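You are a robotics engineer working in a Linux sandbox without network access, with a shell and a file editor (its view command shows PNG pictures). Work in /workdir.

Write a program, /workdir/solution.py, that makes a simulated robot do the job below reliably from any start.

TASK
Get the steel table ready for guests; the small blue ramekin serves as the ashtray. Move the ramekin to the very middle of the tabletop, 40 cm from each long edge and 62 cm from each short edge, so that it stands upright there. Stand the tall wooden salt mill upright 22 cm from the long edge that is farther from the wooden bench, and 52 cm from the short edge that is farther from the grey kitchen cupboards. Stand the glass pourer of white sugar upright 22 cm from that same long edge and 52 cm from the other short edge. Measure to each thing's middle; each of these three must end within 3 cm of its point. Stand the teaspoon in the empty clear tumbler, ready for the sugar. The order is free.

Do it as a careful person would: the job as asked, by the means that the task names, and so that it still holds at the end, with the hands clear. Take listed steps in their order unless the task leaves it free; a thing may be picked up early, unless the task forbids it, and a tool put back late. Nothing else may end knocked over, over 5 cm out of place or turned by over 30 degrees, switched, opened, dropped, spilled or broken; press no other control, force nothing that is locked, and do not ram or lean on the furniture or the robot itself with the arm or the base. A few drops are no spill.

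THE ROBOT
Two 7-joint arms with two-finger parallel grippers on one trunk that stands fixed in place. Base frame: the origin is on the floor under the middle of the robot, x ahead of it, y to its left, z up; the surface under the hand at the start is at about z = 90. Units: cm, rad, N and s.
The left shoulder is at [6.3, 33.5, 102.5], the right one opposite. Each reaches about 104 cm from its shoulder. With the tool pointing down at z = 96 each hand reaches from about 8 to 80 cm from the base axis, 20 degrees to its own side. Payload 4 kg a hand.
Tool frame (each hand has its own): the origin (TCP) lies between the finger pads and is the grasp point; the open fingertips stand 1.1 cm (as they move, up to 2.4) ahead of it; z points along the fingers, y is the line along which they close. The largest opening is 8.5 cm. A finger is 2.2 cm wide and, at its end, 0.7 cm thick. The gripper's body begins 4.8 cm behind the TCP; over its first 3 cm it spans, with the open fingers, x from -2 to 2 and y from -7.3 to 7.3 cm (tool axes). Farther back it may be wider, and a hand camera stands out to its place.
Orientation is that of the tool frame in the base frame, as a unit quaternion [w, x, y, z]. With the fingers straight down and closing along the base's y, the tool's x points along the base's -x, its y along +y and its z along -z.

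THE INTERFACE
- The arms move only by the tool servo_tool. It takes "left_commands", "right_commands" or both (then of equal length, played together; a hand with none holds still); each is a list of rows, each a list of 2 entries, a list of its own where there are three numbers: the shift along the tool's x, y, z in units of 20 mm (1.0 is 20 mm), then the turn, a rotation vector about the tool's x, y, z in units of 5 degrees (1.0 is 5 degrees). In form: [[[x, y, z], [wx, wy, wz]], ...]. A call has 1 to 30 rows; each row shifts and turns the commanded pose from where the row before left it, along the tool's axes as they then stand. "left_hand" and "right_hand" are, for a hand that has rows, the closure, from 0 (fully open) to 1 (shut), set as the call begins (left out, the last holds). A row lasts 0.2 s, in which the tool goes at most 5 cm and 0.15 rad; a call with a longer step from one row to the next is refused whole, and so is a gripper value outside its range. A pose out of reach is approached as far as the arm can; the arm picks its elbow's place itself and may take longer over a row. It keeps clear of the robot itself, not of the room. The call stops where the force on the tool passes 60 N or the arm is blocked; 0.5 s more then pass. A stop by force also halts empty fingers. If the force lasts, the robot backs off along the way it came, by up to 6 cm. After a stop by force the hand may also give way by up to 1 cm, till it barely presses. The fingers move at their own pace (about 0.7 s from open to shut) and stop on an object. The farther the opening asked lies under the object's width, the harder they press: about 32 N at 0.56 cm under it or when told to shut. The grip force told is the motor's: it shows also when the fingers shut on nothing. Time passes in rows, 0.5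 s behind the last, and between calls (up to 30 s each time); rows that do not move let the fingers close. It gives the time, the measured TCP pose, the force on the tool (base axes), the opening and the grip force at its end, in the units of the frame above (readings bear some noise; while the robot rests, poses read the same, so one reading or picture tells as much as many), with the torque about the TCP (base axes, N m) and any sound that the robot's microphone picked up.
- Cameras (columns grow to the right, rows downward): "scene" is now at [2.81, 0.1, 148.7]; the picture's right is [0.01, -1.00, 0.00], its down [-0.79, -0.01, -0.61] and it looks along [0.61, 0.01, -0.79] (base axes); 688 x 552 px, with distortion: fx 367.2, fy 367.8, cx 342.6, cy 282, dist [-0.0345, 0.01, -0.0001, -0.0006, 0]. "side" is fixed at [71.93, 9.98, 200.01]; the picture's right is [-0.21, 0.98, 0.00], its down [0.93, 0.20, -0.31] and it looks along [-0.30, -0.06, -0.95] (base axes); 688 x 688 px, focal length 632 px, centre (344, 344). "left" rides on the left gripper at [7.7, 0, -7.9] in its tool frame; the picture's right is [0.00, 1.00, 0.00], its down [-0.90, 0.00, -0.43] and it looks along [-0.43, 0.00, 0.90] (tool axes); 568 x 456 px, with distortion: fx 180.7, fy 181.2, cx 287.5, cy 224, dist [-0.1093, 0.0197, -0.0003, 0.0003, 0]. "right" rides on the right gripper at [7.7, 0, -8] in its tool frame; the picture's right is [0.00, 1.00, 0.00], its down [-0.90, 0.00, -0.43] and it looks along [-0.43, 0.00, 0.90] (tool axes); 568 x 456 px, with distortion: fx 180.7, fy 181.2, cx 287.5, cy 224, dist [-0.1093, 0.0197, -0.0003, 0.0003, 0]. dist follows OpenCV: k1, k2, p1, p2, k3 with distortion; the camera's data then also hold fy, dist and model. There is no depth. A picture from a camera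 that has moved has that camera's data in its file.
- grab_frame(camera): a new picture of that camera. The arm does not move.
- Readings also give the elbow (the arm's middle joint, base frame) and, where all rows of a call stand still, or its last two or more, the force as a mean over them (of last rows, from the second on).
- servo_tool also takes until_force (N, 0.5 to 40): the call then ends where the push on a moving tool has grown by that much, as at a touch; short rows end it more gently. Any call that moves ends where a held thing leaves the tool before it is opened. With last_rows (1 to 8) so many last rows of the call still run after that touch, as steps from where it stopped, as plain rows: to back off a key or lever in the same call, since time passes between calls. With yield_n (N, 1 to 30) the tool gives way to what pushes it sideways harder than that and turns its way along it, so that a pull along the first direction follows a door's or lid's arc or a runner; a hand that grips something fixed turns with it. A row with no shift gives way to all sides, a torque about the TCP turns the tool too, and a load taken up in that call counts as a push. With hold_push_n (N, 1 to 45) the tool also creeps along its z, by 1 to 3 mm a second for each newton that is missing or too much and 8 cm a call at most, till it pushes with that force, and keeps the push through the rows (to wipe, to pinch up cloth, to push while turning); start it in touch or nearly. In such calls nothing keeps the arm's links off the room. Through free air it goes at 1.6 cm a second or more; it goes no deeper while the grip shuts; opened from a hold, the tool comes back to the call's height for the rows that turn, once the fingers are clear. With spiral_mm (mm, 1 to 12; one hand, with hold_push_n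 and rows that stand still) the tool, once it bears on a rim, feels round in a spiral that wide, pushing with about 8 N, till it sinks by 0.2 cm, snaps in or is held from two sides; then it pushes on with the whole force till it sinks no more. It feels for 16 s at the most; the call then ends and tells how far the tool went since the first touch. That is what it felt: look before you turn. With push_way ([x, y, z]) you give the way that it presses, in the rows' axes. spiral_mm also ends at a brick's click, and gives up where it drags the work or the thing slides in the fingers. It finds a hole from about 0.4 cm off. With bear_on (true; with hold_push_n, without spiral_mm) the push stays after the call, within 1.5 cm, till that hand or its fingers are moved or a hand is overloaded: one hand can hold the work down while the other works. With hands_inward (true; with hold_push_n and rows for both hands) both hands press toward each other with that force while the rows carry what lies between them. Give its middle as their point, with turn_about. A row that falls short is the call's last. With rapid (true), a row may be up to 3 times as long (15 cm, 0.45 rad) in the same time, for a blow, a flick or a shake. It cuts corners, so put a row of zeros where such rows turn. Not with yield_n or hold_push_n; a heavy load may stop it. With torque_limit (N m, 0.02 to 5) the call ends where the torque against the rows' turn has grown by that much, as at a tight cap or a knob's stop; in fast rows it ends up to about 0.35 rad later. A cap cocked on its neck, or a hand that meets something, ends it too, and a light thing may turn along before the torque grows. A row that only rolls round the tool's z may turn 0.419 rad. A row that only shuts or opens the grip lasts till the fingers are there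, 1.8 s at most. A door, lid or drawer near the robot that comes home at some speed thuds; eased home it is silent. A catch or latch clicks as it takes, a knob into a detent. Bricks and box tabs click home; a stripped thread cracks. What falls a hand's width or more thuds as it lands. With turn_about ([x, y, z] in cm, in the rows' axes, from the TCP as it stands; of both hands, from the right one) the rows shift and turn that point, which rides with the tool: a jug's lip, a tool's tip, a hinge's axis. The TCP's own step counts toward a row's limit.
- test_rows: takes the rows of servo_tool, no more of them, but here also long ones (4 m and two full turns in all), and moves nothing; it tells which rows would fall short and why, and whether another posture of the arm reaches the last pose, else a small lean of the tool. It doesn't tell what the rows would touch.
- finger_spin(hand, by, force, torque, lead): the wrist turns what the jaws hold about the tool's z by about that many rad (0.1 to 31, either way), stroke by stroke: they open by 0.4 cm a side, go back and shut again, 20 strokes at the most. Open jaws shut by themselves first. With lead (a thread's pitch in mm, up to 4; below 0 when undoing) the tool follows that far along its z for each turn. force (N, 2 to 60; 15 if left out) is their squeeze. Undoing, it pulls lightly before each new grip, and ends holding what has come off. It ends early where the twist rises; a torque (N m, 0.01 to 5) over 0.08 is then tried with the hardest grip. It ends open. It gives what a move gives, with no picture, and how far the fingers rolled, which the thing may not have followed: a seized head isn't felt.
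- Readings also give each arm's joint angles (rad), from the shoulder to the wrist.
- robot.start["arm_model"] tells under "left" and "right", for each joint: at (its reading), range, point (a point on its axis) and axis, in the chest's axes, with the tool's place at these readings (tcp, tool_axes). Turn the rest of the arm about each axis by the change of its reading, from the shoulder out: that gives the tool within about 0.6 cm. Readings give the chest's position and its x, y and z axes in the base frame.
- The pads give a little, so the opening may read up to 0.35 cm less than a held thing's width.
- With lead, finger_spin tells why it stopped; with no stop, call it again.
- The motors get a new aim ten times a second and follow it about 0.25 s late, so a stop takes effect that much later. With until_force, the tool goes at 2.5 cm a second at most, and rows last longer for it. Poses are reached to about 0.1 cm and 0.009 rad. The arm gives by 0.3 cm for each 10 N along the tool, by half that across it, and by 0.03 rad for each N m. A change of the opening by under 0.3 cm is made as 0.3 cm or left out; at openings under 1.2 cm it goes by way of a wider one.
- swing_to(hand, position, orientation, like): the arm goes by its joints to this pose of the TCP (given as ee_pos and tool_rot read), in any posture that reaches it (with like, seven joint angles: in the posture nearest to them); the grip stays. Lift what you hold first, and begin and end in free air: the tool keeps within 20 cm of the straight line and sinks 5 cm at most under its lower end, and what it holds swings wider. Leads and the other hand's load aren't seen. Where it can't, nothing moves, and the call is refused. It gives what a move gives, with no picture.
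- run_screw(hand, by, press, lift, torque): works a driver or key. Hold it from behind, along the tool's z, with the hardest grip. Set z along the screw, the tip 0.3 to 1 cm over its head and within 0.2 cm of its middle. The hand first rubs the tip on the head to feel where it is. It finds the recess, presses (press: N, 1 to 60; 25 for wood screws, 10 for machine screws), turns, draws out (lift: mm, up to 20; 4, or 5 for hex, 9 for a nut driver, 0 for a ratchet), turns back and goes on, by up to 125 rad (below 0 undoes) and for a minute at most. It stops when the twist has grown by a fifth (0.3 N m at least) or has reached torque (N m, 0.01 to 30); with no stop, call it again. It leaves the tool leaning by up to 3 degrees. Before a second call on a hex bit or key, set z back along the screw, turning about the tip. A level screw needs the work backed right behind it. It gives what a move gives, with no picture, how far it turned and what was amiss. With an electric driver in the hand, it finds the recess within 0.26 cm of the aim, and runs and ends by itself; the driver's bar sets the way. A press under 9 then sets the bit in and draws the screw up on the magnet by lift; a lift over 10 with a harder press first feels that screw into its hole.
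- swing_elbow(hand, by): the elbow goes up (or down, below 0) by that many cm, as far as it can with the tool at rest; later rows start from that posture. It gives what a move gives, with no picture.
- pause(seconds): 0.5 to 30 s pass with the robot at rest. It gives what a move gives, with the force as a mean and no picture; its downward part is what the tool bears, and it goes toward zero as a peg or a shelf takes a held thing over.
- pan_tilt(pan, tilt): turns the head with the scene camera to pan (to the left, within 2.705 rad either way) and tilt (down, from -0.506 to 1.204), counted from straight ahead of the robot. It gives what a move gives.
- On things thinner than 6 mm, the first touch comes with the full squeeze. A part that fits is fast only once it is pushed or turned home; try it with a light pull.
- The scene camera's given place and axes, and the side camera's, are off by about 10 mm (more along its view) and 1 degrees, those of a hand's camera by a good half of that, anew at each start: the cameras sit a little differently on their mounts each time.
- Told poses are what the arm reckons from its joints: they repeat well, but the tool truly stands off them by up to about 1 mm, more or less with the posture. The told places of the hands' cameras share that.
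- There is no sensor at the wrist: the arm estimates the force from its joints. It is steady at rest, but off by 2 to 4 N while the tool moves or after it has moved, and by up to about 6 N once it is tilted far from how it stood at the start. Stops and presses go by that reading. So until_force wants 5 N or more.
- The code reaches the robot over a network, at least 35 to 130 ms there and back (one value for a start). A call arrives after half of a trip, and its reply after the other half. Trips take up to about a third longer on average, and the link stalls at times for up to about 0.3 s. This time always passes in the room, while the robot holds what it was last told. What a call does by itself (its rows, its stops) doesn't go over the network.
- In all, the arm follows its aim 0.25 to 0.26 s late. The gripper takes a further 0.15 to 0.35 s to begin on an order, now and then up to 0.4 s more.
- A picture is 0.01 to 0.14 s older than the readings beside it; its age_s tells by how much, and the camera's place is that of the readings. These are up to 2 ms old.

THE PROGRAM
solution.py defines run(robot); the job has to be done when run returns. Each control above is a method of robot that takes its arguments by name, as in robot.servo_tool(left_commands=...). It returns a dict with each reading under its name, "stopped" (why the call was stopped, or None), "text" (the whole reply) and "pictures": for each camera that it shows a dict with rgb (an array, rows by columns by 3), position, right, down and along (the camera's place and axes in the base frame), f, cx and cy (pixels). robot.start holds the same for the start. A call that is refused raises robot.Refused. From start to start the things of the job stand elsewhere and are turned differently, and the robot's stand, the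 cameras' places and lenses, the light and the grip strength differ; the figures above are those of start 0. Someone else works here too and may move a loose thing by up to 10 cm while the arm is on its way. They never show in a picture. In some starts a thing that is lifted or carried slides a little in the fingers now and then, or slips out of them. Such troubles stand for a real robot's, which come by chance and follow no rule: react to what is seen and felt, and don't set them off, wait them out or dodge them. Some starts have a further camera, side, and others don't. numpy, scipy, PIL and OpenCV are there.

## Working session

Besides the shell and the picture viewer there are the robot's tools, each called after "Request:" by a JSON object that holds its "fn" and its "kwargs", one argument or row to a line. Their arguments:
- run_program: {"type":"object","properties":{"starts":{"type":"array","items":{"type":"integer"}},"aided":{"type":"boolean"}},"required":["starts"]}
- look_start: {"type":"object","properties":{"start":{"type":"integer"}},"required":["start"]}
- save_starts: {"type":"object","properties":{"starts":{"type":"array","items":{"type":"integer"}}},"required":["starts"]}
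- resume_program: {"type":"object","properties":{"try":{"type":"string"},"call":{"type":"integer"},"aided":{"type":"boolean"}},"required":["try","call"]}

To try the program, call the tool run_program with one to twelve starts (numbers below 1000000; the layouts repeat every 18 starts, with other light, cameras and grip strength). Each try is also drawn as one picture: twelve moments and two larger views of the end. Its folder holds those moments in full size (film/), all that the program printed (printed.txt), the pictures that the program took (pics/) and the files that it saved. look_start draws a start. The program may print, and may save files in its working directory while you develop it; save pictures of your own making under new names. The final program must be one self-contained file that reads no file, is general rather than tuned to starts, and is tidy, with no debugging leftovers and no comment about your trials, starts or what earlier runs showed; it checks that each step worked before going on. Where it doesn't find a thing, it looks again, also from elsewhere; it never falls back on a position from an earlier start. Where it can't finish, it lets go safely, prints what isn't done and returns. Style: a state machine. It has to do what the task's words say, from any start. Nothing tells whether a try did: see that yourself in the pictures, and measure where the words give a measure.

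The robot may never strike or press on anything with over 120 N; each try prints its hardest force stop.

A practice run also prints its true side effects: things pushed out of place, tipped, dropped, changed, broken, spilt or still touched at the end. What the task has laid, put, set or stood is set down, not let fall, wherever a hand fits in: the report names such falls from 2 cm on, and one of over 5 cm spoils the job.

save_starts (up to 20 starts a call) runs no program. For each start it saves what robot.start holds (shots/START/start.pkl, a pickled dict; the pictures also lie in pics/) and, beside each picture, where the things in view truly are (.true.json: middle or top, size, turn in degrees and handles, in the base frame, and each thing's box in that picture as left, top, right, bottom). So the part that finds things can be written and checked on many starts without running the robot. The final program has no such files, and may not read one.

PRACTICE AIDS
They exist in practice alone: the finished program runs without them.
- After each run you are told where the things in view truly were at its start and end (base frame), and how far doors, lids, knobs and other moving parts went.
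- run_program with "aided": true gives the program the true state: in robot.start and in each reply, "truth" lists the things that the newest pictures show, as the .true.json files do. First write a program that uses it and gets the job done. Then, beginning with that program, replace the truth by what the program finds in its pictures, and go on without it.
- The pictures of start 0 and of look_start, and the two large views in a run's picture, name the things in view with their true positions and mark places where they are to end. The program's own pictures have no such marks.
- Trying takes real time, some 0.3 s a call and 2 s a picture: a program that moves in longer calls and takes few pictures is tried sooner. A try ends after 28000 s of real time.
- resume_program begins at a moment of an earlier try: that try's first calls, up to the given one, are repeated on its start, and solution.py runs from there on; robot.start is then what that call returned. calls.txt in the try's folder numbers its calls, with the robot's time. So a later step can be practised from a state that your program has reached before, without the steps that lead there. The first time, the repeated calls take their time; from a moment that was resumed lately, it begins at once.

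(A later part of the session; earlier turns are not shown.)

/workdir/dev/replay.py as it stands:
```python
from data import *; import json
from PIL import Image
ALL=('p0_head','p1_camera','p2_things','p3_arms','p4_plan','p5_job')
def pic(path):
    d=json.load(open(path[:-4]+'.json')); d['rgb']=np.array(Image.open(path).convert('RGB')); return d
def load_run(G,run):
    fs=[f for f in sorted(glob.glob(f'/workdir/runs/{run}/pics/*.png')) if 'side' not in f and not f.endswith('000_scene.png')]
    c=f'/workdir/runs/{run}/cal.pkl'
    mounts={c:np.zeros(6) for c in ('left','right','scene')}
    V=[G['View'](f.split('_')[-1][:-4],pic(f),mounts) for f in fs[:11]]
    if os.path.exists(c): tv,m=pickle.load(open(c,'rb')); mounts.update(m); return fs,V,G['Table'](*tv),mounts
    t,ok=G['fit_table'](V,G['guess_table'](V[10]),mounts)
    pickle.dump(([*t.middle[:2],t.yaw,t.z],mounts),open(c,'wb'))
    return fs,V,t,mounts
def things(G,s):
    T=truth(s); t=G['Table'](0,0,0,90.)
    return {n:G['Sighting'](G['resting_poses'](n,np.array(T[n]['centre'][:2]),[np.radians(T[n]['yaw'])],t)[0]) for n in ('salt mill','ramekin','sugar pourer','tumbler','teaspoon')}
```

```bash
cd /workdir; md5sum solution.py dev/final_v1.py; ls runs/017_start86 runs/017_start86/film; cat runs/017_start86/printed.txt
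python3 - <<'E'
import numpy as np
R={84:((70,0),(70.2,1.0),(52.2,10.1),(52.1,-9.6),(47.5,-43.2),(46.9,-41.9)),
85:((70,5),(70.3,5.9),(52.0,15.4),(52.0,-4.6),(46.8,-49.1),(47.6,-48.0)),
86:((70,0),(70.3,.9),(52.1,10.2),(52.2,-9.6),(53.2,-49.9),(52.5,-48.8)),
87:((75,-5),(75.4,-4.3),(57.2,5.2),(57.0,-14.6),(56.2,-38.9),(55.9,-37.7)),
88:((70,0),(70.1,.6),(52.0,10.3),(52.1,-9.7),(46.6,-33.4),(45.8,-32.4)),
89:((75,0),(75.3,.5),(57.1,10),(57.2,-10),(61.3,-48.3),(60.4,-49.3)),
90:((70,0),(70.6,.6),(52.3,10.1),(52.2,-9.7),(33.3,-34.5),(33.9,-33.3)),
91:((65,5),(65.1,6.3),(47.3,15.8),(47.0,-4.2),(49.3,-30.6),(48.0,-30.4)),
92:((75,0),(75.4,.5),(57.1,9.9),(57.1,-10),(51.8,-53.9),(51.5,-52.7)),
93:((75,-5),(75.3,-4.5),(57,4.8),(57,-15.2),(45.3,-55.9),(43.9,-56.1)),
94:((70,5),(70.3,5.1),(51.9,14.9),(52,-5.2),(56,-39.2),(55.7,-40.4)),
95:((75,5),(75.8,5.2),(57.1,14.8),(57.2,-5.3),(61.6,-14.2),(61.7,-15.5))}
for k,v in R.items():
    t,r,m,p,s,u=map(np.array,v); n=np.linalg.norm
    print(k,"ramekin %.1f mill %.1f pourer %.1f spoon-tumbler %.1f"%(n(r-t),n(m-t-(-18,10)),n(p-t-(-18,-10)),n(s-u)))
E
```

```text
8b6acc85d710c4b82bbb8d621a417a33  solution.py
8b6acc85d710c4b82bbb8d621a417a33  dev/final_v1.py
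runs/017_start86:
calls.txt
film
film.png
pics
printed.txt
solution.py

runs/017_start86/film:
00_0s.png
01_89s.png
02_152s.png
03_245s.png
04_319s.png
05_374s.png
06_406s.png
07_448s.png
08_458s.png
09_484s.png
10_497s.png
11_519s.png
The teaspoon slipped out of the fingers.
The teaspoon slipped out of the fingers.
The sugar pourer slipped out of the fingers.
The table is ready.
84 ramekin 1.0 mill 0.2 pourer 0.4 spoon-tumbler 1.4
85 ramekin 0.9 mill 0.4 pourer 0.4 spoon-tumbler 1.4
86 ramekin 0.9 mill 0.2 pourer 0.4 spoon-tumbler 1.3
87 ramekin 0.8 mill 0.3 pourer 0.4 spoon-tumbler 1.2
88 ramekin 0.6 mill 0.3 pourer 0.3 spoon-tumbler 1.3
89 ramekin 0.6 mill 0.1 pourer 0.2 spoon-tumbler 1.3
90 ramekin 0.8 mill 0.3 pourer 0.4 spoon-tumbler 1.3
91 ramekin 1.3 mill 0.9 pourer 0.8 spoon-tumbler 1.3
92 ramekin 0.6 mill 0.1 pourer 0.1 spoon-tumbler 1.2
93 ramekin 0.6 mill 0.2 pourer 0.2 spoon-tumbler 1.4
94 ramekin 0.3 mill 0.1 pourer 0.2 spoon-tumbler 1.2
95 ramekin 0.8 mill 0.2 pourer 0.4 spoon-tumbler 1.3
```

View /workdir/runs/017_start86/film.png

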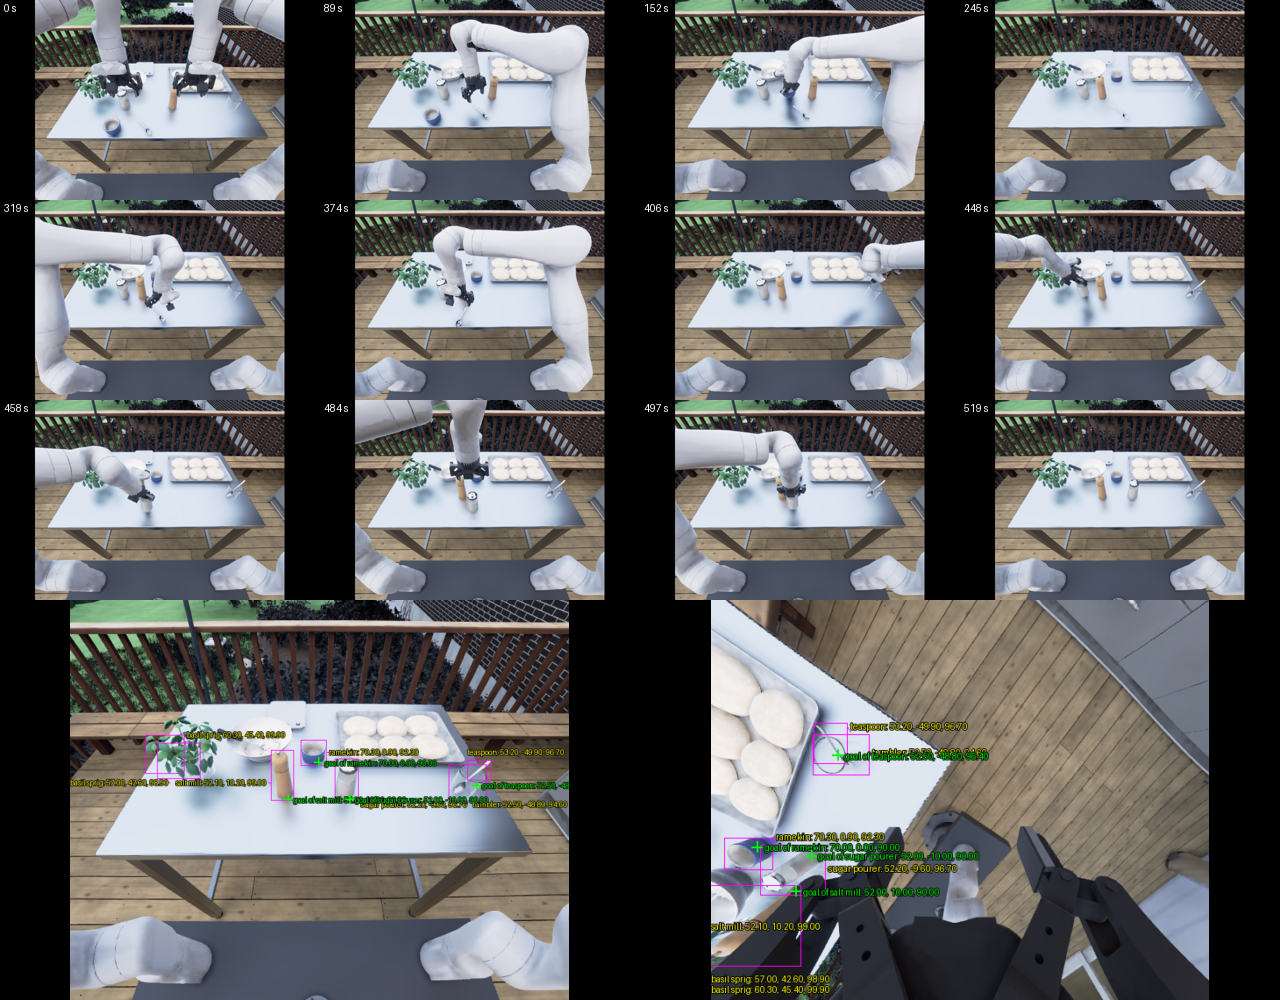

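View /workdir/runs/017_start87/film.png

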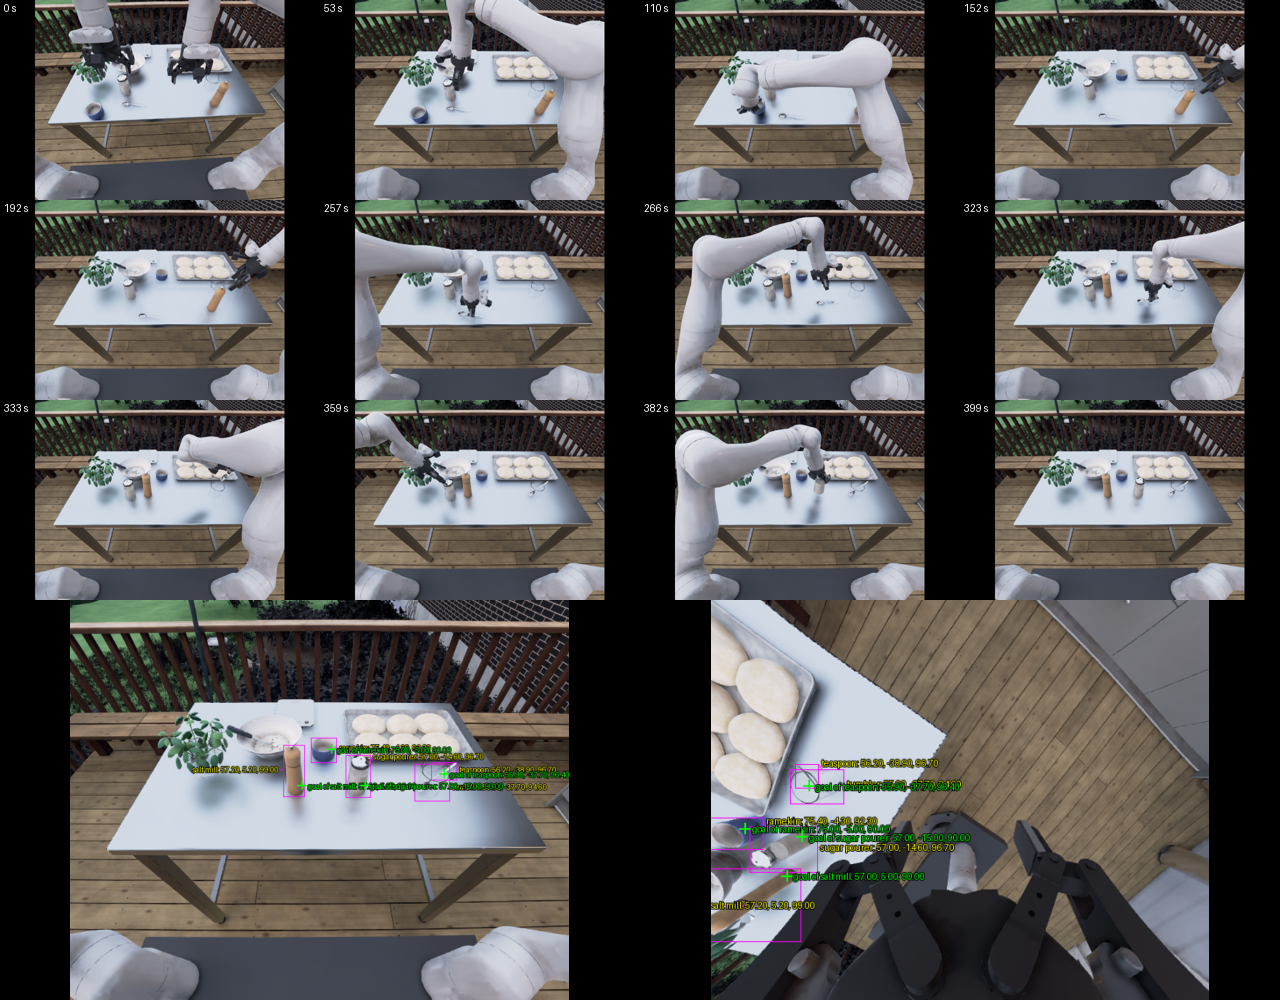

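Request:
{"fn": "run_program", "kwargs": {
  "starts": [96,97,98,99,100,101,102,103,104,105,106,107]
}}

```text
start 96: the program ran to its end; ended at 296 s after 200 calls; force stops 0; side effects: none; picture: runs/018_start96/film.png
truly, at the start (base frame, cm): ramekin middle [35.8, 22.6, 92.3], turned 101.0 degrees; steel table top [70.0, 0.0, 90.0], turned -90.0 degrees; salt mill middle [36.0, -31.7, 99.0], turned 42.0 degrees; sugar pourer middle [49.6, 20.0, 96.7], turned -177.0 degrees; teaspoon middle [35.8, 7.6, 90.7], turned -51.0 degrees; tumbler middle [56.7, -41.6, 94.6], turned -14.0 degrees; basil sprig middle [61.2, 36.3, 99.7], turned -111.0 degrees; basil sprig middle [57.0, 42.6, 98.9], turned -85.0 degrees; dough ball middle [75.0, -18.0, 91.7]; dough ball middle [74.3, -31.3, 91.8]
truly, at the end (base frame, cm): ramekin middle [70.8, 0.2, 92.3], turned 120.0 degrees; steel table top [70.0, 0.0, 90.0], turned -90.0 degrees; salt mill middle [52.2, 9.8, 99.0], turned 42.0 degrees; sugar pourer middle [52.3, -9.9, 96.7], turned -178.0 degrees; teaspoon middle [57.7, -40.7, 96.7], turned -151.0 degrees; tumbler middle [56.7, -41.6, 94.6], turned -14.0 degrees; basil sprig middle [60.3, 45.4, 99.9], turned -103.0 degrees; basil sprig middle [57.0, 42.6, 98.9], turned -85.0 degrees
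truly, parts that move: kitchen scale tare button slides from 0 (shut) to 2 (open) mm: -0 at the start, -0 to -0 on the way, -0 at the end
The table is ready.

start 97: the program ran to its end; ended at 265 s after 192 calls; force stops 0; side effects: none; picture: runs/018_start97/film.png
truly, at the start (base frame, cm): ramekin middle [46.0, 7.8, 92.3], turned 9.0 degrees; steel table top [65.0, -5.0, 90.0], turned -90.0 degrees; salt mill middle [43.9, -22.5, 99.0], turned -48.0 degrees; sugar pourer middle [35.4, 30.0, 96.7], turned 107.0 degrees; teaspoon middle [41.2, -3.6, 90.7], turned 0.0 degrees; tumbler middle [29.8, -33.6, 94.6], turned 167.0 degrees; basil sprig middle [56.2, 31.3, 99.7], turned -111.0 degrees; basil sprig middle [52.0, 37.6, 98.9], turned -85.0 degrees; basil sprig middle [62.7, 34.4, 98.6], turned -92.0 degrees; basil sprig middle [55.3, 40.4, 99.9], turned -103.0 degrees; serving spoon middle [68.1, 19.9, 95.5], turned -87.0 degrees; flour bowl middle [68.5, 15.4, 94.0], turned -90.0 degrees; wide glass middle [57.5, 36.6, 95.0], turned -90.0 degrees
truly, at the end (base frame, cm): ramekin middle [65.5, -4.9, 92.3], turned 30.0 degrees; steel table top [65.0, -5.0, 90.0], turned -90.0 degrees; salt mill middle [47.3, 4.7, 99.0], turned -48.0 degrees; sugar pourer middle [47.1, -15.2, 96.7], turned 121.0 degrees; teaspoon middle [30.2, -34.8, 96.7], turned 100.0 degrees; tumbler middle [29.8, -33.6, 94.6], turned 167.0 degrees; basil sprig middle [55.3, 40.4, 99.9], turned -103.0 degrees; basil sprig middle [52.0, 37.6, 98.9], turned -85.0 degrees
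truly, parts that move: kitchen scale tare button slides from 0 (shut) to 2 (open) mm: -0 at the start, -0 to -0 on the way, -0 at the end
The table is ready.

start 98: the program ran to its end; ended at 298 s after 236 calls; force stops 0; side effects: none; picture: runs/018_start98/film.png
truly, at the start (base frame, cm): ramekin middle [41.5, 24.6, 92.3], turned 129.0 degrees; steel table top [65.0, 5.0, 90.0], turned -90.0 degrees; salt mill middle [30.0, -20.7, 99.0], turned 74.0 degrees; sugar pourer middle [32.9, 37.9, 96.7], turned 141.0 degrees; teaspoon middle [48.5, 6.4, 90.7], turned 0.0 degrees; tumbler middle [34.0, -31.2, 94.6], turned -168.0 degrees; basil sprig middle [56.2, 41.3, 99.7], turned -111.0 degrees; basil sprig middle [52.0, 47.6, 98.9], turned -85.0 degrees; dough ball middle [70.0, -13.0, 91.7]; flour bowl middle [68.5, 25.4, 94.0], turned -90.0 degrees; serving spoon middle [68.1, 29.9, 95.5], turned -87.0 degrees; basil sprig middle [62.7, 44.4, 98.6], turned -92.0 degrees
truly, at the end (base frame, cm): ramekin middle [65.5, 5.2, 92.3], turned 102.0 degrees; steel table top [65.0, 5.0, 90.0], turned -90.0 degrees; salt mill middle [47.3, 14.8, 99.0], turned 78.0 degrees; sugar pourer middle [47.4, -5.2, 96.7], turned 147.0 degrees; teaspoon middle [34.7, -30.0, 96.7], turned -104.0 degrees; tumbler middle [34.0, -31.2, 94.6], turned -168.0 degrees; basil sprig middle [55.3, 50.4, 99.9], turned -103.0 degrees; basil sprig middle [52.0, 47.6, 98.9], turned -85.0 degrees; basil sprig middle [56.2, 41.3, 99.7], turned -111.0 degrees; basil sprig middle [62.3, 49.4, 99.5], turned -91.0 degrees
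truly, parts that move: kitchen scale tare button slides from 0 (shut) to 2 (open) mm: -0 at the start, -0 to -0 on the way, -0 at the end
The table is ready.

start 99: the program ran to its end; ended at 293 s after 221 calls; force stops 0; side effects: none; picture: runs/018_start99/film.png
truly, at the start (base frame, cm): ramekin middle [39.6, 18.1, 92.3], turned -26.0 degrees; steel table top [70.0, -5.0, 90.0], turned -90.0 degrees; salt mill middle [53.5, -14.7, 99.0], turned -67.0 degrees; sugar pourer middle [41.7, 32.1, 96.7], turned -177.0 degrees; teaspoon middle [35.2, -1.3, 90.7], turned 38.0 degrees; tumbler middle [40.7, -44.4, 94.6], turned -75.0 degrees; basil sprig middle [61.2, 31.3, 99.7], turned -111.0 degrees; basil sprig middle [57.0, 37.6, 98.9], turned -85.0 degrees; basil sprig middle [60.3, 40.4, 99.9], turned -103.0 degrees; basil sprig middle [67.7, 34.4, 98.6], turned -92.0 degrees; wide glass middle [62.5, 36.6, 95.0], turned -90.0 degrees; serving spoon middle [73.1, 19.9, 95.5], turned -87.0 degrees
truly, at the end (base frame, cm): ramekin middle [70.2, -4.1, 92.3], turned -36.0 degrees; steel table top [70.0, -5.0, 90.0], turned -90.0 degrees; salt mill middle [52.1, 5.4, 99.0], turned -67.0 degrees; sugar pourer middle [52.1, -14.5, 96.7], turned 175.0 degrees; teaspoon middle [40.3, -45.7, 96.7], turned 89.0 degrees; tumbler middle [40.7, -44.4, 94.6], turned -75.0 degrees; basil sprig middle [60.3, 40.4, 99.9], turned -103.0 degrees
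truly, parts that move: kitchen scale tare button slides from 0 (shut) to 2 (open) mm: -0 at the start, -0 to -0 on the way, -0 at the end
The table is ready.

start 100: the program ran to its end; ended at 234 s after 169 calls; force stops 0; side effects: none; picture: runs/018_start100/film.png
truly, at the start (base frame, cm): ramekin middle [50.7, 17.9, 92.3], turned -146.0 degrees; steel table top [70.0, 0.0, 90.0], turned -90.0 degrees; salt mill middle [33.1, -8.6, 99.0], turned -158.0 degrees; sugar pourer middle [46.3, 39.1, 96.7], turned 161.0 degrees; teaspoon middle [47.7, 0.4, 90.7], turned 159.0 degrees; tumbler middle [52.1, -45.9, 94.6], turned 19.0 degrees; basil sprig middle [61.2, 36.3, 99.7], turned -111.0 degrees; basil sprig middle [57.0, 42.6, 98.9], turned -85.0 degrees; basil sprig middle [60.3, 45.4, 99.9], turned -103.0 degrees
truly, at the end (base frame, cm): ramekin middle [70.5, 0.4, 92.3], turned -143.0 degrees; steel table top [70.0, 0.0, 90.0], turned -90.0 degrees; salt mill middle [52.0, 10.1, 99.0], turned -158.0 degrees; sugar pourer middle [52.2, -9.7, 96.7], turned 161.0 degrees; teaspoon middle [53.0, -46.8, 96.8], turned 134.0 degrees; tumbler middle [52.1, -45.9, 94.6], turned 19.0 degrees; basil sprig middle [60.3, 45.4, 99.9], turned -103.0 degrees; basil sprig middle [57.0, 42.6, 98.9], turned -85.0 degrees
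truly, parts that move: kitchen scale tare button slides from 0 (shut) to 2 (open) mm: -0 at the start, -0 to -0 on the way, -0 at the end
The table is ready.

start 101: the program ran to its end; ended at 332 s after 210 calls; force stops 0; side effects: none; picture: runs/018_start101/film.png
truly, at the start (base frame, cm): ramekin middle [37.9, 11.3, 92.3], turned 113.0 degrees; steel table top [65.0, -5.0, 90.0], turned -90.0 degrees; salt mill middle [37.9, -17.2, 99.0], turned 9.0 degrees; sugar pourer middle [32.6, 26.8, 96.7], turned -89.0 degrees; teaspoon middle [27.2, -3.7, 90.7], turned 94.0 degrees; tumbler middle [35.4, -44.4, 94.6], turned -109.0 degrees; basil sprig middle [56.2, 31.3, 99.7], turned -111.0 degrees; basil sprig middle [52.0, 37.6, 98.9], turned -85.0 degrees; basil sprig middle [62.7, 34.4, 98.6], turned -92.0 degrees; serving spoon middle [68.1, 19.9, 95.5], turned -87.0 degrees; flour bowl middle [68.5, 15.4, 94.0], turned -90.0 degrees; basil sprig middle [55.3, 40.4, 99.9], turned -103.0 degrees; dough ball middle [70.0, -23.0, 91.7]; dough ball middle [69.3, -36.3, 91.8]; wide glass middle [57.5, 36.6, 95.0], turned -90.0 degrees; basil sprig middle [62.3, 39.3, 99.5], turned -92.0 degrees
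truly, at the end (base frame, cm): ramekin middle [65.3, -3.9, 92.3], turned 160.0 degrees; steel table top [65.0, -5.0, 90.0], turned -90.0 degrees; salt mill middle [46.9, 5.4, 99.0], turned 10.0 degrees; sugar pourer middle [46.9, -14.5, 96.7], turned -93.0 degrees; teaspoon middle [34.8, -45.6, 96.7], turned 61.0 degrees; tumbler middle [35.4, -44.4, 94.6], turned -109.0 degrees; basil sprig middle [55.3, 40.4, 99.9], turned -103.0 degrees; basil sprig middle [52.0, 37.6, 98.9], turned -85.0 degrees
truly, parts that move: kitchen scale tare button slides from 0 (shut) to 2 (open) mm: -0 at the start, -0 to -0 on the way, -0 at the end
The table is ready.

start 102: the program ran to its end; ended at 245 s after 172 calls; force stops 0; side effects: none; picture: runs/018_start102/film.png
truly, at the start (base frame, cm): ramekin middle [37.2, 30.6, 92.3], turned -165.0 degrees; steel table top [70.0, 0.0, 90.0], turned -90.0 degrees; salt mill middle [43.8, -4.2, 99.0], turned 101.0 degrees; sugar pourer middle [48.7, 20.9, 96.7], turned -92.0 degrees; teaspoon middle [35.6, 8.8, 90.7], turned 166.0 degrees; tumbler middle [46.9, -41.9, 94.6], turned 167.0 degrees; basil sprig middle [61.2, 36.3, 99.7], turned -111.0 degrees; basil sprig middle [57.0, 42.6, 98.9], turned -85.0 degrees; basil sprig middle [60.3, 45.4, 99.9], turned -103.0 degrees
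truly, at the end (base frame, cm): ramekin middle [70.5, 0.4, 92.3], turned -170.0 degrees; steel table top [70.0, 0.0, 90.0], turned -90.0 degrees; salt mill middle [52.1, 9.8, 99.0], turned 101.0 degrees; sugar pourer middle [52.1, -10.1, 96.7], turned -91.0 degrees; teaspoon middle [47.5, -43.0, 96.7], turned 118.0 degrees; tumbler middle [46.9, -41.9, 94.6], turned 167.0 degrees; basil sprig middle [60.3, 45.4, 99.9], turned -103.0 degrees; basil sprig middle [57.0, 42.6, 98.9], turned -85.0 degrees
truly, parts that move: kitchen scale tare button slides from 0 (shut) to 2 (open) mm: -0 at the start, -0 to -0 on the way, -0 at the end
The table is ready.

start 103: the program ran to its end; ended at 245 s after 171 calls; force stops 0; side effects: none; picture: runs/018_start103/film.png
truly, at the start (base frame, cm): ramekin middle [39.8, 18.1, 92.3], turned -142.0 degrees; steel table top [70.0, 5.0, 90.0], turned -90.0 degrees; salt mill middle [37.2, -24.2, 99.0], turned 6.0 degrees; sugar pourer middle [33.1, 34.5, 96.7], turned -172.0 degrees; teaspoon middle [37.1, 1.9, 90.7], turned 47.0 degrees; tumbler middle [47.6, -48.0, 94.6], turned 36.0 degrees; basil sprig middle [61.2, 41.3, 99.7], turned -111.0 degrees; basil sprig middle [57.0, 47.6, 98.9], turned -85.0 degrees
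truly, at the end (base frame, cm): ramekin middle [70.4, 4.5, 92.3], turned -150.0 degrees; steel table top [70.0, 5.0, 90.0], turned -90.0 degrees; salt mill middle [52.0, 15.0, 99.0], turned 7.0 degrees; sugar pourer middle [52.1, -5.2, 96.7], turned -171.0 degrees; teaspoon middle [47.3, -49.2, 96.7], turned 74.0 degrees; tumbler middle [47.6, -48.0, 94.6], turned 36.0 degrees; basil sprig middle [57.0, 47.6, 98.9], turned -85.0 degrees; basil sprig middle [60.3, 50.4, 99.9], turned -103.0 degrees
truly, parts that move: kitchen scale tare button slides from 0 (shut) to 2 (open) mm: -0 at the start, -0 to -0 on the way, -0 at the end
The table is ready.

start 104: the program ran to its end; ended at 198 s after 127 calls; force stops 0; side effects: none; picture: runs/018_start104/film.png
truly, at the start (base frame, cm): ramekin middle [36.3, 25.9, 92.3], turned 140.0 degrees; steel table top [70.0, 0.0, 90.0], turned -90.0 degrees; salt mill middle [51.9, -9.3, 99.0], turned 29.0 degrees; sugar pourer middle [53.0, 22.0, 96.7], turned -105.0 degrees; teaspoon middle [37.2, 8.3, 90.7], turned -142.0 degrees; tumbler middle [52.5, -48.8, 94.6], turned -93.0 degrees; basil sprig middle [61.2, 36.3, 99.7], turned -111.0 degrees; basil sprig middle [57.0, 42.6, 98.9], turned -85.0 degrees; basil sprig middle [60.3, 45.4, 99.9], turned -103.0 degrees; basil sprig middle [67.7, 39.4, 98.6], turned -92.0 degrees
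truly, at the end (base frame, cm): ramekin middle [70.3, 0.8, 92.3], turned 150.0 degrees; steel table top [70.0, 0.0, 90.0], turned -90.0 degrees; salt mill middle [52.1, 10.0, 99.0], turned 30.0 degrees; sugar pourer middle [52.1, -9.8, 96.7], turned -104.0 degrees; teaspoon middle [37.2, 8.3, 90.7], turned -142.0 degrees; tumbler middle [52.5, -48.8, 94.6], turned -93.0 degrees; basil sprig middle [60.3, 45.4, 99.9], turned -103.0 degrees; basil sprig middle [57.0, 42.6, 98.9], turned -85.0 degrees
truly, parts that move: kitchen scale tare button slides from 0 (shut) to 2 (open) mm: -0 at the start, -0 to -0 on the way, -0 at the end
Not done: teaspoon

start 105: the program ran to its end; ended at 253 s after 176 calls; force stops 0; side effects: none; picture: runs/018_start105/film.png
truly, at the start (base frame, cm): ramekin middle [40.5, 31.6, 92.3], turned -50.0 degrees; steel table top [75.0, -5.0, 90.0], turned -90.0 degrees; salt mill middle [43.8, -38.1, 99.0], turned 22.0 degrees; sugar pourer middle [55.6, 16.0, 96.7], turned 29.0 degrees; teaspoon middle [44.7, 10.4, 90.7], turned 82.0 degrees; tumbler middle [55.9, -37.7, 94.6], turned 47.0 degrees; basil sprig middle [66.2, 31.3, 99.7], turned -111.0 degrees; basil sprig middle [62.0, 37.6, 98.9], turned -85.0 degrees
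truly, at the end (base frame, cm): ramekin middle [75.5, -4.2, 92.3], turned -44.0 degrees; steel table top [75.0, -5.0, 90.0], turned -90.0 degrees; salt mill middle [57.2, 5.9, 99.0], turned 68.0 degrees; sugar pourer middle [57.1, -14.6, 96.7], turned 59.0 degrees; teaspoon middle [56.1, -39.0, 96.7], turned 93.0 degrees; tumbler middle [55.9, -37.7, 94.6], turned 47.0 degrees
truly, parts that move: kitchen scale tare button slides from 0 (shut) to 2 (open) mm: -0 at the start, -0 to -0 on the way, -0 at the end
The table is ready.

start 106: the program ran to its end; ended at 252 s after 175 calls; force stops 0; side effects: none; picture: runs/018_start106/film.png
truly, at the start (base frame, cm): ramekin middle [54.3, 10.6, 92.3], turned 179.0 degrees; steel table top [70.0, 0.0, 90.0], turned -90.0 degrees; salt mill middle [35.5, -33.9, 99.0], turned 177.0 degrees; sugar pourer middle [40.0, 37.3, 96.7], turned -24.0 degrees; teaspoon middle [45.1, -1.2, 90.7], turned 166.0 degrees; tumbler middle [45.8, -32.4, 94.6], turned -156.0 degrees; basil sprig middle [61.2, 36.3, 99.7], turned -111.0 degrees; basil sprig middle [57.0, 42.6, 98.9], turned -85.0 degrees; basil sprig middle [60.3, 45.4, 99.9], turned -103.0 degrees; basil sprig middle [67.7, 39.4, 98.6], turned -92.0 degrees
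truly, at the end (base frame, cm): ramekin middle [70.2, 0.7, 92.3], turned 174.0 degrees; steel table top [70.0, 0.0, 90.0], turned -90.0 degrees; salt mill middle [52.9, 10.9, 99.0], turned 179.0 degrees; sugar pourer middle [52.0, -9.8, 96.7], turned -23.0 degrees; teaspoon middle [46.6, -33.4, 96.7], turned 129.0 degrees; tumbler middle [45.8, -32.4, 94.6], turned -156.0 degrees; basil sprig middle [60.3, 45.4, 99.9], turned -103.0 degrees; basil sprig middle [57.0, 42.6, 98.9], turned -85.0 degrees
truly, parts that move: kitchen scale tare button slides from 0 (shut) to 2 (open) mm: -0 at the start, -0 to -0 on the way, -0 at the end
The table is ready.

start 107: the program ran to its end; ended at 386 s after 254 calls; force stops 0; side effects: none; picture: runs/018_start107/film.png
truly, at the start (base frame, cm): ramekin middle [42.6, 27.3, 92.3], turned 112.0 degrees; steel table top [75.0, 0.0, 90.0], turned -90.0 degrees; salt mill middle [57.9, -11.3, 99.0], turned -9.0 degrees; sugar pourer middle [59.7, 19.1, 96.7], turned -156.0 degrees; teaspoon middle [44.6, 12.9, 90.7], turned -54.0 degrees; tumbler middle [60.4, -49.3, 94.6], turned -2.0 degrees; basil sprig middle [66.2, 36.3, 99.7], turned -111.0 degrees; basil sprig middle [62.0, 42.6, 98.9], turned -85.0 degrees
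truly, at the end (base frame, cm): ramekin middle [75.6, 0.3, 92.3], turned 121.0 degrees; steel table top [75.0, 0.0, 90.0], turned -90.0 degrees; salt mill middle [57.1, 9.9, 99.0], turned -9.0 degrees; sugar pourer middle [57.0, -10.1, 96.7], turned -138.0 degrees; teaspoon middle [61.1, -48.3, 96.7], turned -119.0 degrees; tumbler middle [60.4, -49.3, 94.6], turned -2.0 degrees
truly, parts that move: kitchen scale tare button slides from 0 (shut) to 2 (open) mm: -0 at the start, -0 to -0 on the way, -0 at the end
The teaspoon slipped out of the fingers.
The table is ready.
```

```bash
cd /workdir; cut -c1-150 runs/018_start104/calls.txt | head -140; ls runs/018_start104/pics | grep png | tr '\n' ' '
```

```text
1 4.8 s servo_tool
2 4.9 s grab_frame
3 5.0 s grab_frame
4 10.0 s servo_tool
5 10.1 s grab_frame
6 10.2 s grab_frame
7 11.8 s servo_tool
8 11.9 s grab_frame
9 12.0 s grab_frame
10 13.9 s servo_tool
11 14.1 s grab_frame
12 14.2 s grab_frame
13 17.8 s servo_tool
14 18.9 s pan_tilt
15 19.1 s grab_frame
16 31.1 s grab_frame
17 42.1 s test_rows
18 45.9 s servo_tool
19 49.7 s servo_tool
20 49.9 s grab_frame
21 50.0 s grab_frame
22 52.5 s servo_tool
23 52.6 s grab_frame
24 52.8 s grab_frame
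25 54.4 s servo_tool
26 56.0 s servo_tool
27 56.1 s grab_frame
28 59.4 s servo_tool
29 60.8 s servo_tool
30 60.9 s grab_frame
31 62.3 s servo_tool
32 62.4 s grab_frame
33 62.6 s grab_frame
34 64.2 s servo_tool
35 64.3 s grab_frame
36 64.5 s grab_frame
37 67.2 s servo_tool
38 67.2 s grab_frame
39 67.4 s grab_frame
40 71.3 s servo_tool
41 71.4 s grab_frame
42 71.5 s grab_frame
43 75.4 s servo_tool
44 75.5 s grab_frame
45 75.7 s grab_frame
46 78.8 s servo_tool
47 78.9 s grab_frame
48 79.0 s grab_frame
49 84.3 s servo_tool
50 85.7 s servo_tool
51 88.0 s servo_tool
52 89.6 s servo_tool
53 91.7 s servo_tool
54 95.3 s servo_tool
55 98.7 s servo_tool
56 100.5 s servo_tool
57 100.6 s grab_frame
58 104.9 s test_rows
59 109.5 s servo_tool
60 109.6 s grab_frame
61 109.7 s grab_frame
62 111.2 s servo_tool
63 112.8 s servo_tool
64 112.9 s grab_frame
65 116.3 s servo_tool
66 118.6 s servo_tool
67 118.7 s grab_frame
68 120.1 s servo_tool
69 120.2 s grab_frame
70 120.4 s grab_frame
71 122.1 s servo_tool
72 122.2 s grab_frame
73 122.4 s grab_frame
74 125.2 s servo_tool
75 125.2 s grab_frame
76 125.4 s grab_frame
77 128.2 s servo_tool
78 128.3 s grab_frame
79 128.4 s grab_frame
80 133.5 s servo_tool
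81 134.9 s servo_tool
82 137.8 s servo_tool
83 138.6 s servo_tool
84 144.2 s servo_tool
85 144.3 s grab_frame
86 147.7 s test_rows
87 151.7 s servo_tool
88 151.8 s grab_frame
89 152.0 s grab_frame
90 154.0 s servo_tool
91 154.1 s grab_frame
92 154.3 s grab_frame
93 155.8 s servo_tool
94 157.4 s servo_tool
95 157.5 s grab_frame
96 160.8 s servo_tool
97 162.7 s servo_tool
98 162.8 s grab_frame
99 164.2 s servo_tool
100 164.3 s grab_frame
101 164.4 s grab_frame
102 166.1 s servo_tool
103 166.2 s grab_frame
104 166.4 s grab_frame
105 169.2 s servo_tool
106 169.2 s grab_frame
107 169.4 s grab_frame
108 172.1 s servo_tool
109 172.2 s grab_frame
110 172.4 s grab_frame
111 175.3 s servo_tool
112 175.4 s grab_frame
113 175.6 s grab_frame
114 178.1 s servo_tool
115 178.2 s grab_frame
116 178.3 s grab_frame
117 180.6 s servo_tool
118 180.7 s grab_frame
119 180.9 s grab_frame
120 185.2 s servo_tool
121 186.6 s servo_tool
122 188.8 s servo_tool
123 189.6 s servo_tool
124 191.3 s servo_tool
125 194.2 s servo_tool
126 198.1 s servo_tool
127 198.2 s grab_frame
000_left.png 000_right.png 000_scene.png 000_side.png 002_left.png 003_right.png 006_left.png 007_right.png 009_left.png 010_right.png 012_left.png 013_right.png 017_scene.png 018_scene.png 024_right.png 025_scene.png 027_right.png 028_scene.png 031_right.png 035_right.png 037_right.png 038_scene.png 040_right.png 041_scene.png 043_right.png 044_scene.png 046_right.png 047_scene.png 049_right.png 050_scene.png 052_right.png 053_scene.png 066_scene.png 070_right.png 071_scene.png 074_right.png 078_right.png 080_right.png 081_scene.png 083_right.png 084_scene.png 086_right.png 087_scene.png 089_right.png 090_scene.png 097_scene.png 100_left.png 101_scene.png 103_left.png 104_scene.png 107_left.png 111_left.png 113_left.png 114_scene.png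 116_left.png 117_scene.png 119_left.png 120_scene.png 122_left.png 123_scene.png 125_left.png 126_scene.png 128_left.png 129_scene.png 131_left.png 132_scene.png 141_scene.png 
```

View /workdir/runs/018_start104/film.png

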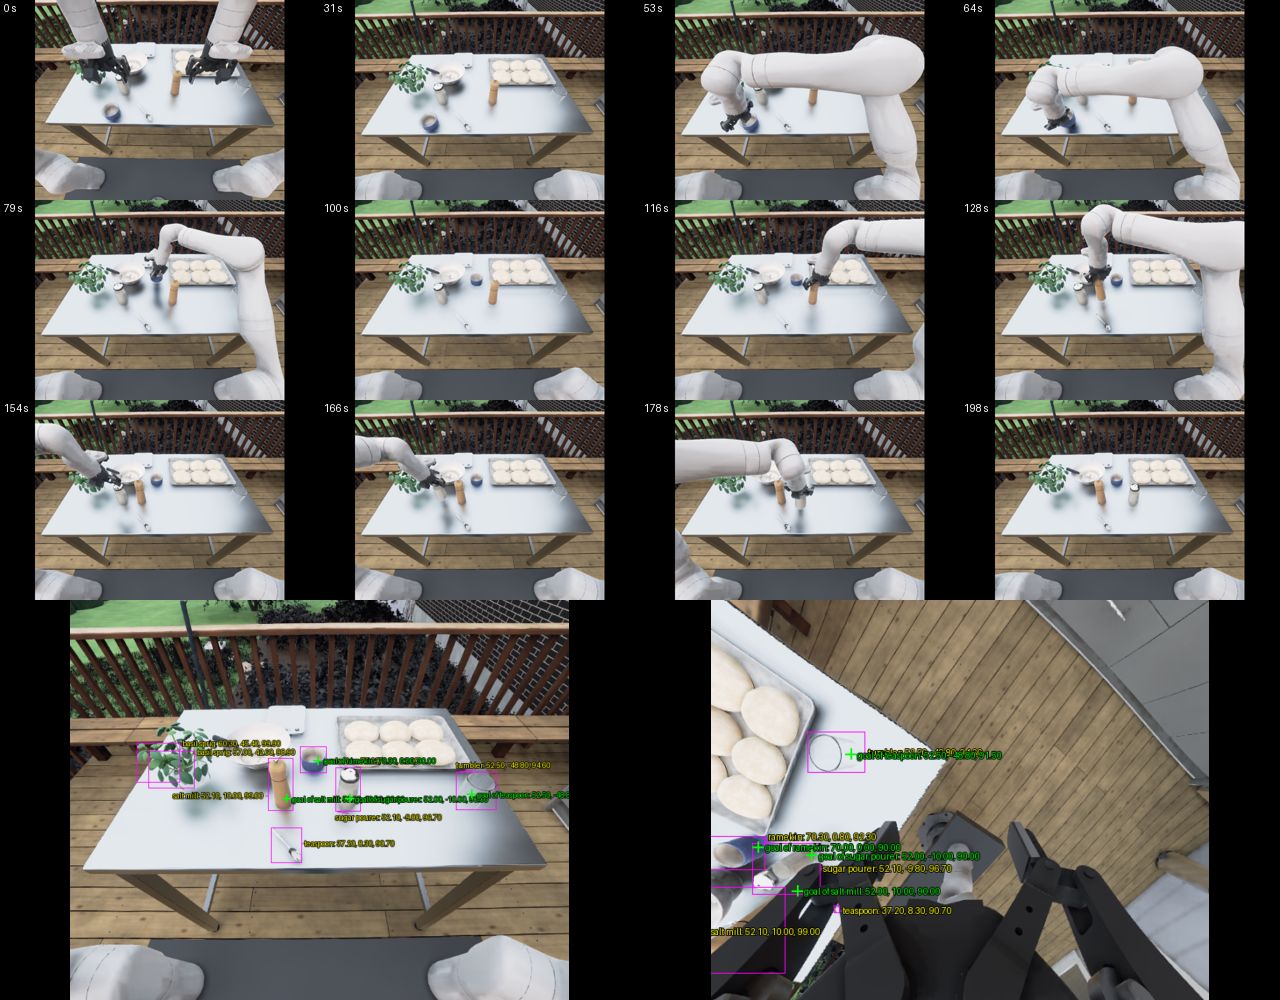

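```bash
cd /workdir; ls dev; cat dev/debug.py; cat dev/at.py; cat dev/t_plan.py
```

```text
at.py
base.py
build.sh
cloud36.pkl
cloud37.pkl
cloud38.pkl
cloud39.pkl
cloud40.pkl
cloud41.pkl
cloud42.pkl
cloud43.pkl
cloud44.pkl
cloud45.pkl
cloud46.pkl
cloud47.pkl
cloud48.pkl
cloud49.pkl
cloud50.pkl
cloud51.pkl
cloud52.pkl
cloud53.pkl
cloud54.pkl
cloud55.pkl
cloud56.pkl
cloud57.pkl
cloud58.pkl
cloud59.pkl
crop.py
data.py
debug.py
edit.py
final_v1.py
held.py
old
p0_head.py
p1_camera.py
p2_things.py
p3_arms.py
p4_plan.py
p5_job.py
replay.py
strip.py
t_aim.py
t_clut.py
t_edge.py
t_false.py
t_find.py
t_home.py
t_lying.py
t_plan.py
t_prof.py
t_round.py
t_shape.py
t_slide.py
t_spoon.py
t_table.py
tail.py
topple.py
topple2.py


LOG = open("log.txt", "w")
JOB = []


def debug(job, *what):
    np.set_printoptions(precision=2, suppress=True, linewidth=220)
    if job: JOB[:] = [job]
    if not JOB: return
    job = JOB[0]
    def short(w):
        if isinstance(w, dict): return " ".join("%s%s" % (k[:3], short(v)) for k, v in w.items())
        if isinstance(w, Sighting): return "(%.1f %.1f%s s%.2f)" % (*w.xy, " %.0f/%.0f" % tuple(np.degrees(w.pose[3:])) if w.pose[4] < 1.5 else "", w.score)
        if isinstance(w, Plan): return "PLAN %s %s lean %.0f side %d cost %.1f grasp %s release %s legs %d top %.1f" % (w.name, w.arm.name, math.degrees(w.grip.lean), w.grip.side, w.cost, w.grasp, w.release, len(w.carry), max(c[2] for c in w.carry) - w.grasp[2])
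        if isinstance(w, str): return w.replace("the commanded pose now lies on the row's line, as far along as the tool got", "").replace("the force on the tool changed by as much as was asked", "touch")
        return str(w)
    r = job.link.readings
    tail = ""
    if job.plan and isinstance(what[0], str) and what[0] in ("down", "shut", "leg", "set"):
        n = job.plan.arm.name
        tail = "| at %s F %s w %s" % (job.plan.arm.pose, r[n + "_wrist_force"], r[n + "_width"])
    if isinstance(what[0], State) and what[0].name in ("CHOOSE", "AIM", "LET_GO", "REROUTE"):
        tail = "| J %s %s" % (np.array(r["left_joint angles"]), np.array(r["right_joint angles"]))
    extra = [l for l in r.get("text", "").split("\n") if "sound" in l or "heard" in l or "out of reach" in l]
    print("%6.1f" % r["time"], "#%d" % job.link.count, *[short(w) for w in what], tail, *extra, file=LOG, flush=True)


_call = Link.call
Link.count = 0
def _counted(self, control, **arguments):
    self.count += 1
    return _call(self, control, **arguments)
Link.call = _counted
# at.py RUN:count,count,... ... : hand pictures at debug counts (#n), cropped -> /tmp/a.png
import sys,glob,re
from PIL import Image
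rows=[]
for a in sys.argv[1:]:
    run,cs=a.split(':'); calls=[l.split() for l in open(f'/workdir/runs/{run}/calls.txt')]
    real=[int(c[0]) for c in calls if 'test_rows' not in c]
    fs=sorted(glob.glob(f'/workdir/runs/{run}/pics/*.png')); fs=[f for f in fs if not f.split('/')[-1].startswith('000')]
    grabs=[i+1 for i,c in enumerate([c for c in calls if 'test_rows' not in c]) if 'grab_frame' in c]
    row=[]
    for c in cs.split(','):
        full=c.endswith('f'); c=int(c.rstrip('f')); k=min(range(len(grabs)),key=lambda i:abs(grabs[i]-c)); im=Image.open(fs[k]).convert('RGB')
        row.append(im.resize((250,200)) if full or 'scene' in fs[k] else im.crop((207,100,367,300)))
    rows.append(row)
W=Image.new('RGB',(max(sum(i.width for i in r) for r in rows),200*len(rows)))
for k,r in enumerate(rows):
    x=0
    for i in r: W.paste(i,(x,200*k)); x+=i.width
W.save('/tmp/a.png')
from replay import *; import time
G=lib(ALL); G['debug']=lambda *a:None; globals().update({k:v for k,v in G.items() if k!="__name__"})
np.set_printoptions(precision=1,suppress=True,linewidth=200)
class Rb:
    Refused=RuntimeError
    def test_rows(s,**k): return {'text':''}
def setup(s,shake=0):
    T=truth(s); t=Table(*T['steel table']['top'][:2],0,90.)
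    rb=Rb(); rb.start=pickle.load(open(f'/workdir/shots/{s%18}/start.pkl','rb')); job=Job(rb); job.surveyed=True; link=job.link
    for a in link.arms:
        q=Rotation.from_matrix(axes_of(a.park)).as_quat(); link.readings[a.name+'_ee_pos']=a.park[:3]; link.readings[a.name+'_tool_rot']=[q[3],*q[:3]]; a.yaw=a.park[3]
    top=job.top=Tabletop(t,{}); top.things=things(G,s)
    rng=np.random.default_rng(s); a=rng.uniform(0,7,20000); r=np.sqrt(rng.uniform(0,1,20000)); c=np.c_[np.cos(a),np.sin(a),0*a]
    pts=t.to_base(np.vstack([c*11.8+(3.5,20.4,8),c*r[:,None]*11+(-8,41,18),rng.uniform((-8,-57,2),(32,-6,3.1),(90000,3)),rng.uniform((0,-6,2),(1,-5,2.1),(900,3))]))
    if os.path.exists(f'cloud{s}.pkl'):
        tv,pts=pickle.load(open(f'cloud{s}.pkl','rb')); t=top.table=Table(*tv)
    top.map_clutter(pts)
    while shake:
        n=list(SHAPES)[rng.integers(5)] if shake==1 else MILL; p=top.things[n].pose.copy(); p[:2]+=rng.uniform(4,10)*heading(rng.uniform(0,7))[:2]; p[3]+=rng.uniform(-.5,.5)
        if shake==2: p=resting_poses(n,p[:2],[rng.uniform(0,7)],t,True)[0]
        H=hull_points(n,p)
        if top.gap(H,(n,)).min()>1.5 and t.margin(H).min()>1: top.things[n]=Sighting(p); break
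    return job
if __name__=='__main__':
  for s in eval(sys.argv[1]):
    job=setup(s,int(sys.argv[2]) if len(sys.argv)>2 else 0); top=job.top; out=[]; t0=time.time()
    while job.choose()==State.APPROACH:
        job.surveyed=True; p=job.plan; end=p.hold.thing_poses(p.release)
        if hangs(end): del top.things[SPOON]; top.spoon_home=True
        else: top.things[p.name]=Sighting(end)
        out.append(f"{p.name[:3]}{'' if top.is_done(p.name) else '*SPARE'} {p.arm.name[0]}{np.degrees(p.grip.lean):.0f}/{p.grip.side} up{max(c[2] for c in p.carry)-p.grasp[2]:.0f} c{p.cost:.0f}")
    left=[n for n in job.tries if not top.is_done(n)]
    print(s,' | '.join(out),'STUCK %s'%left if left else '',round(time.time()-t0))
```

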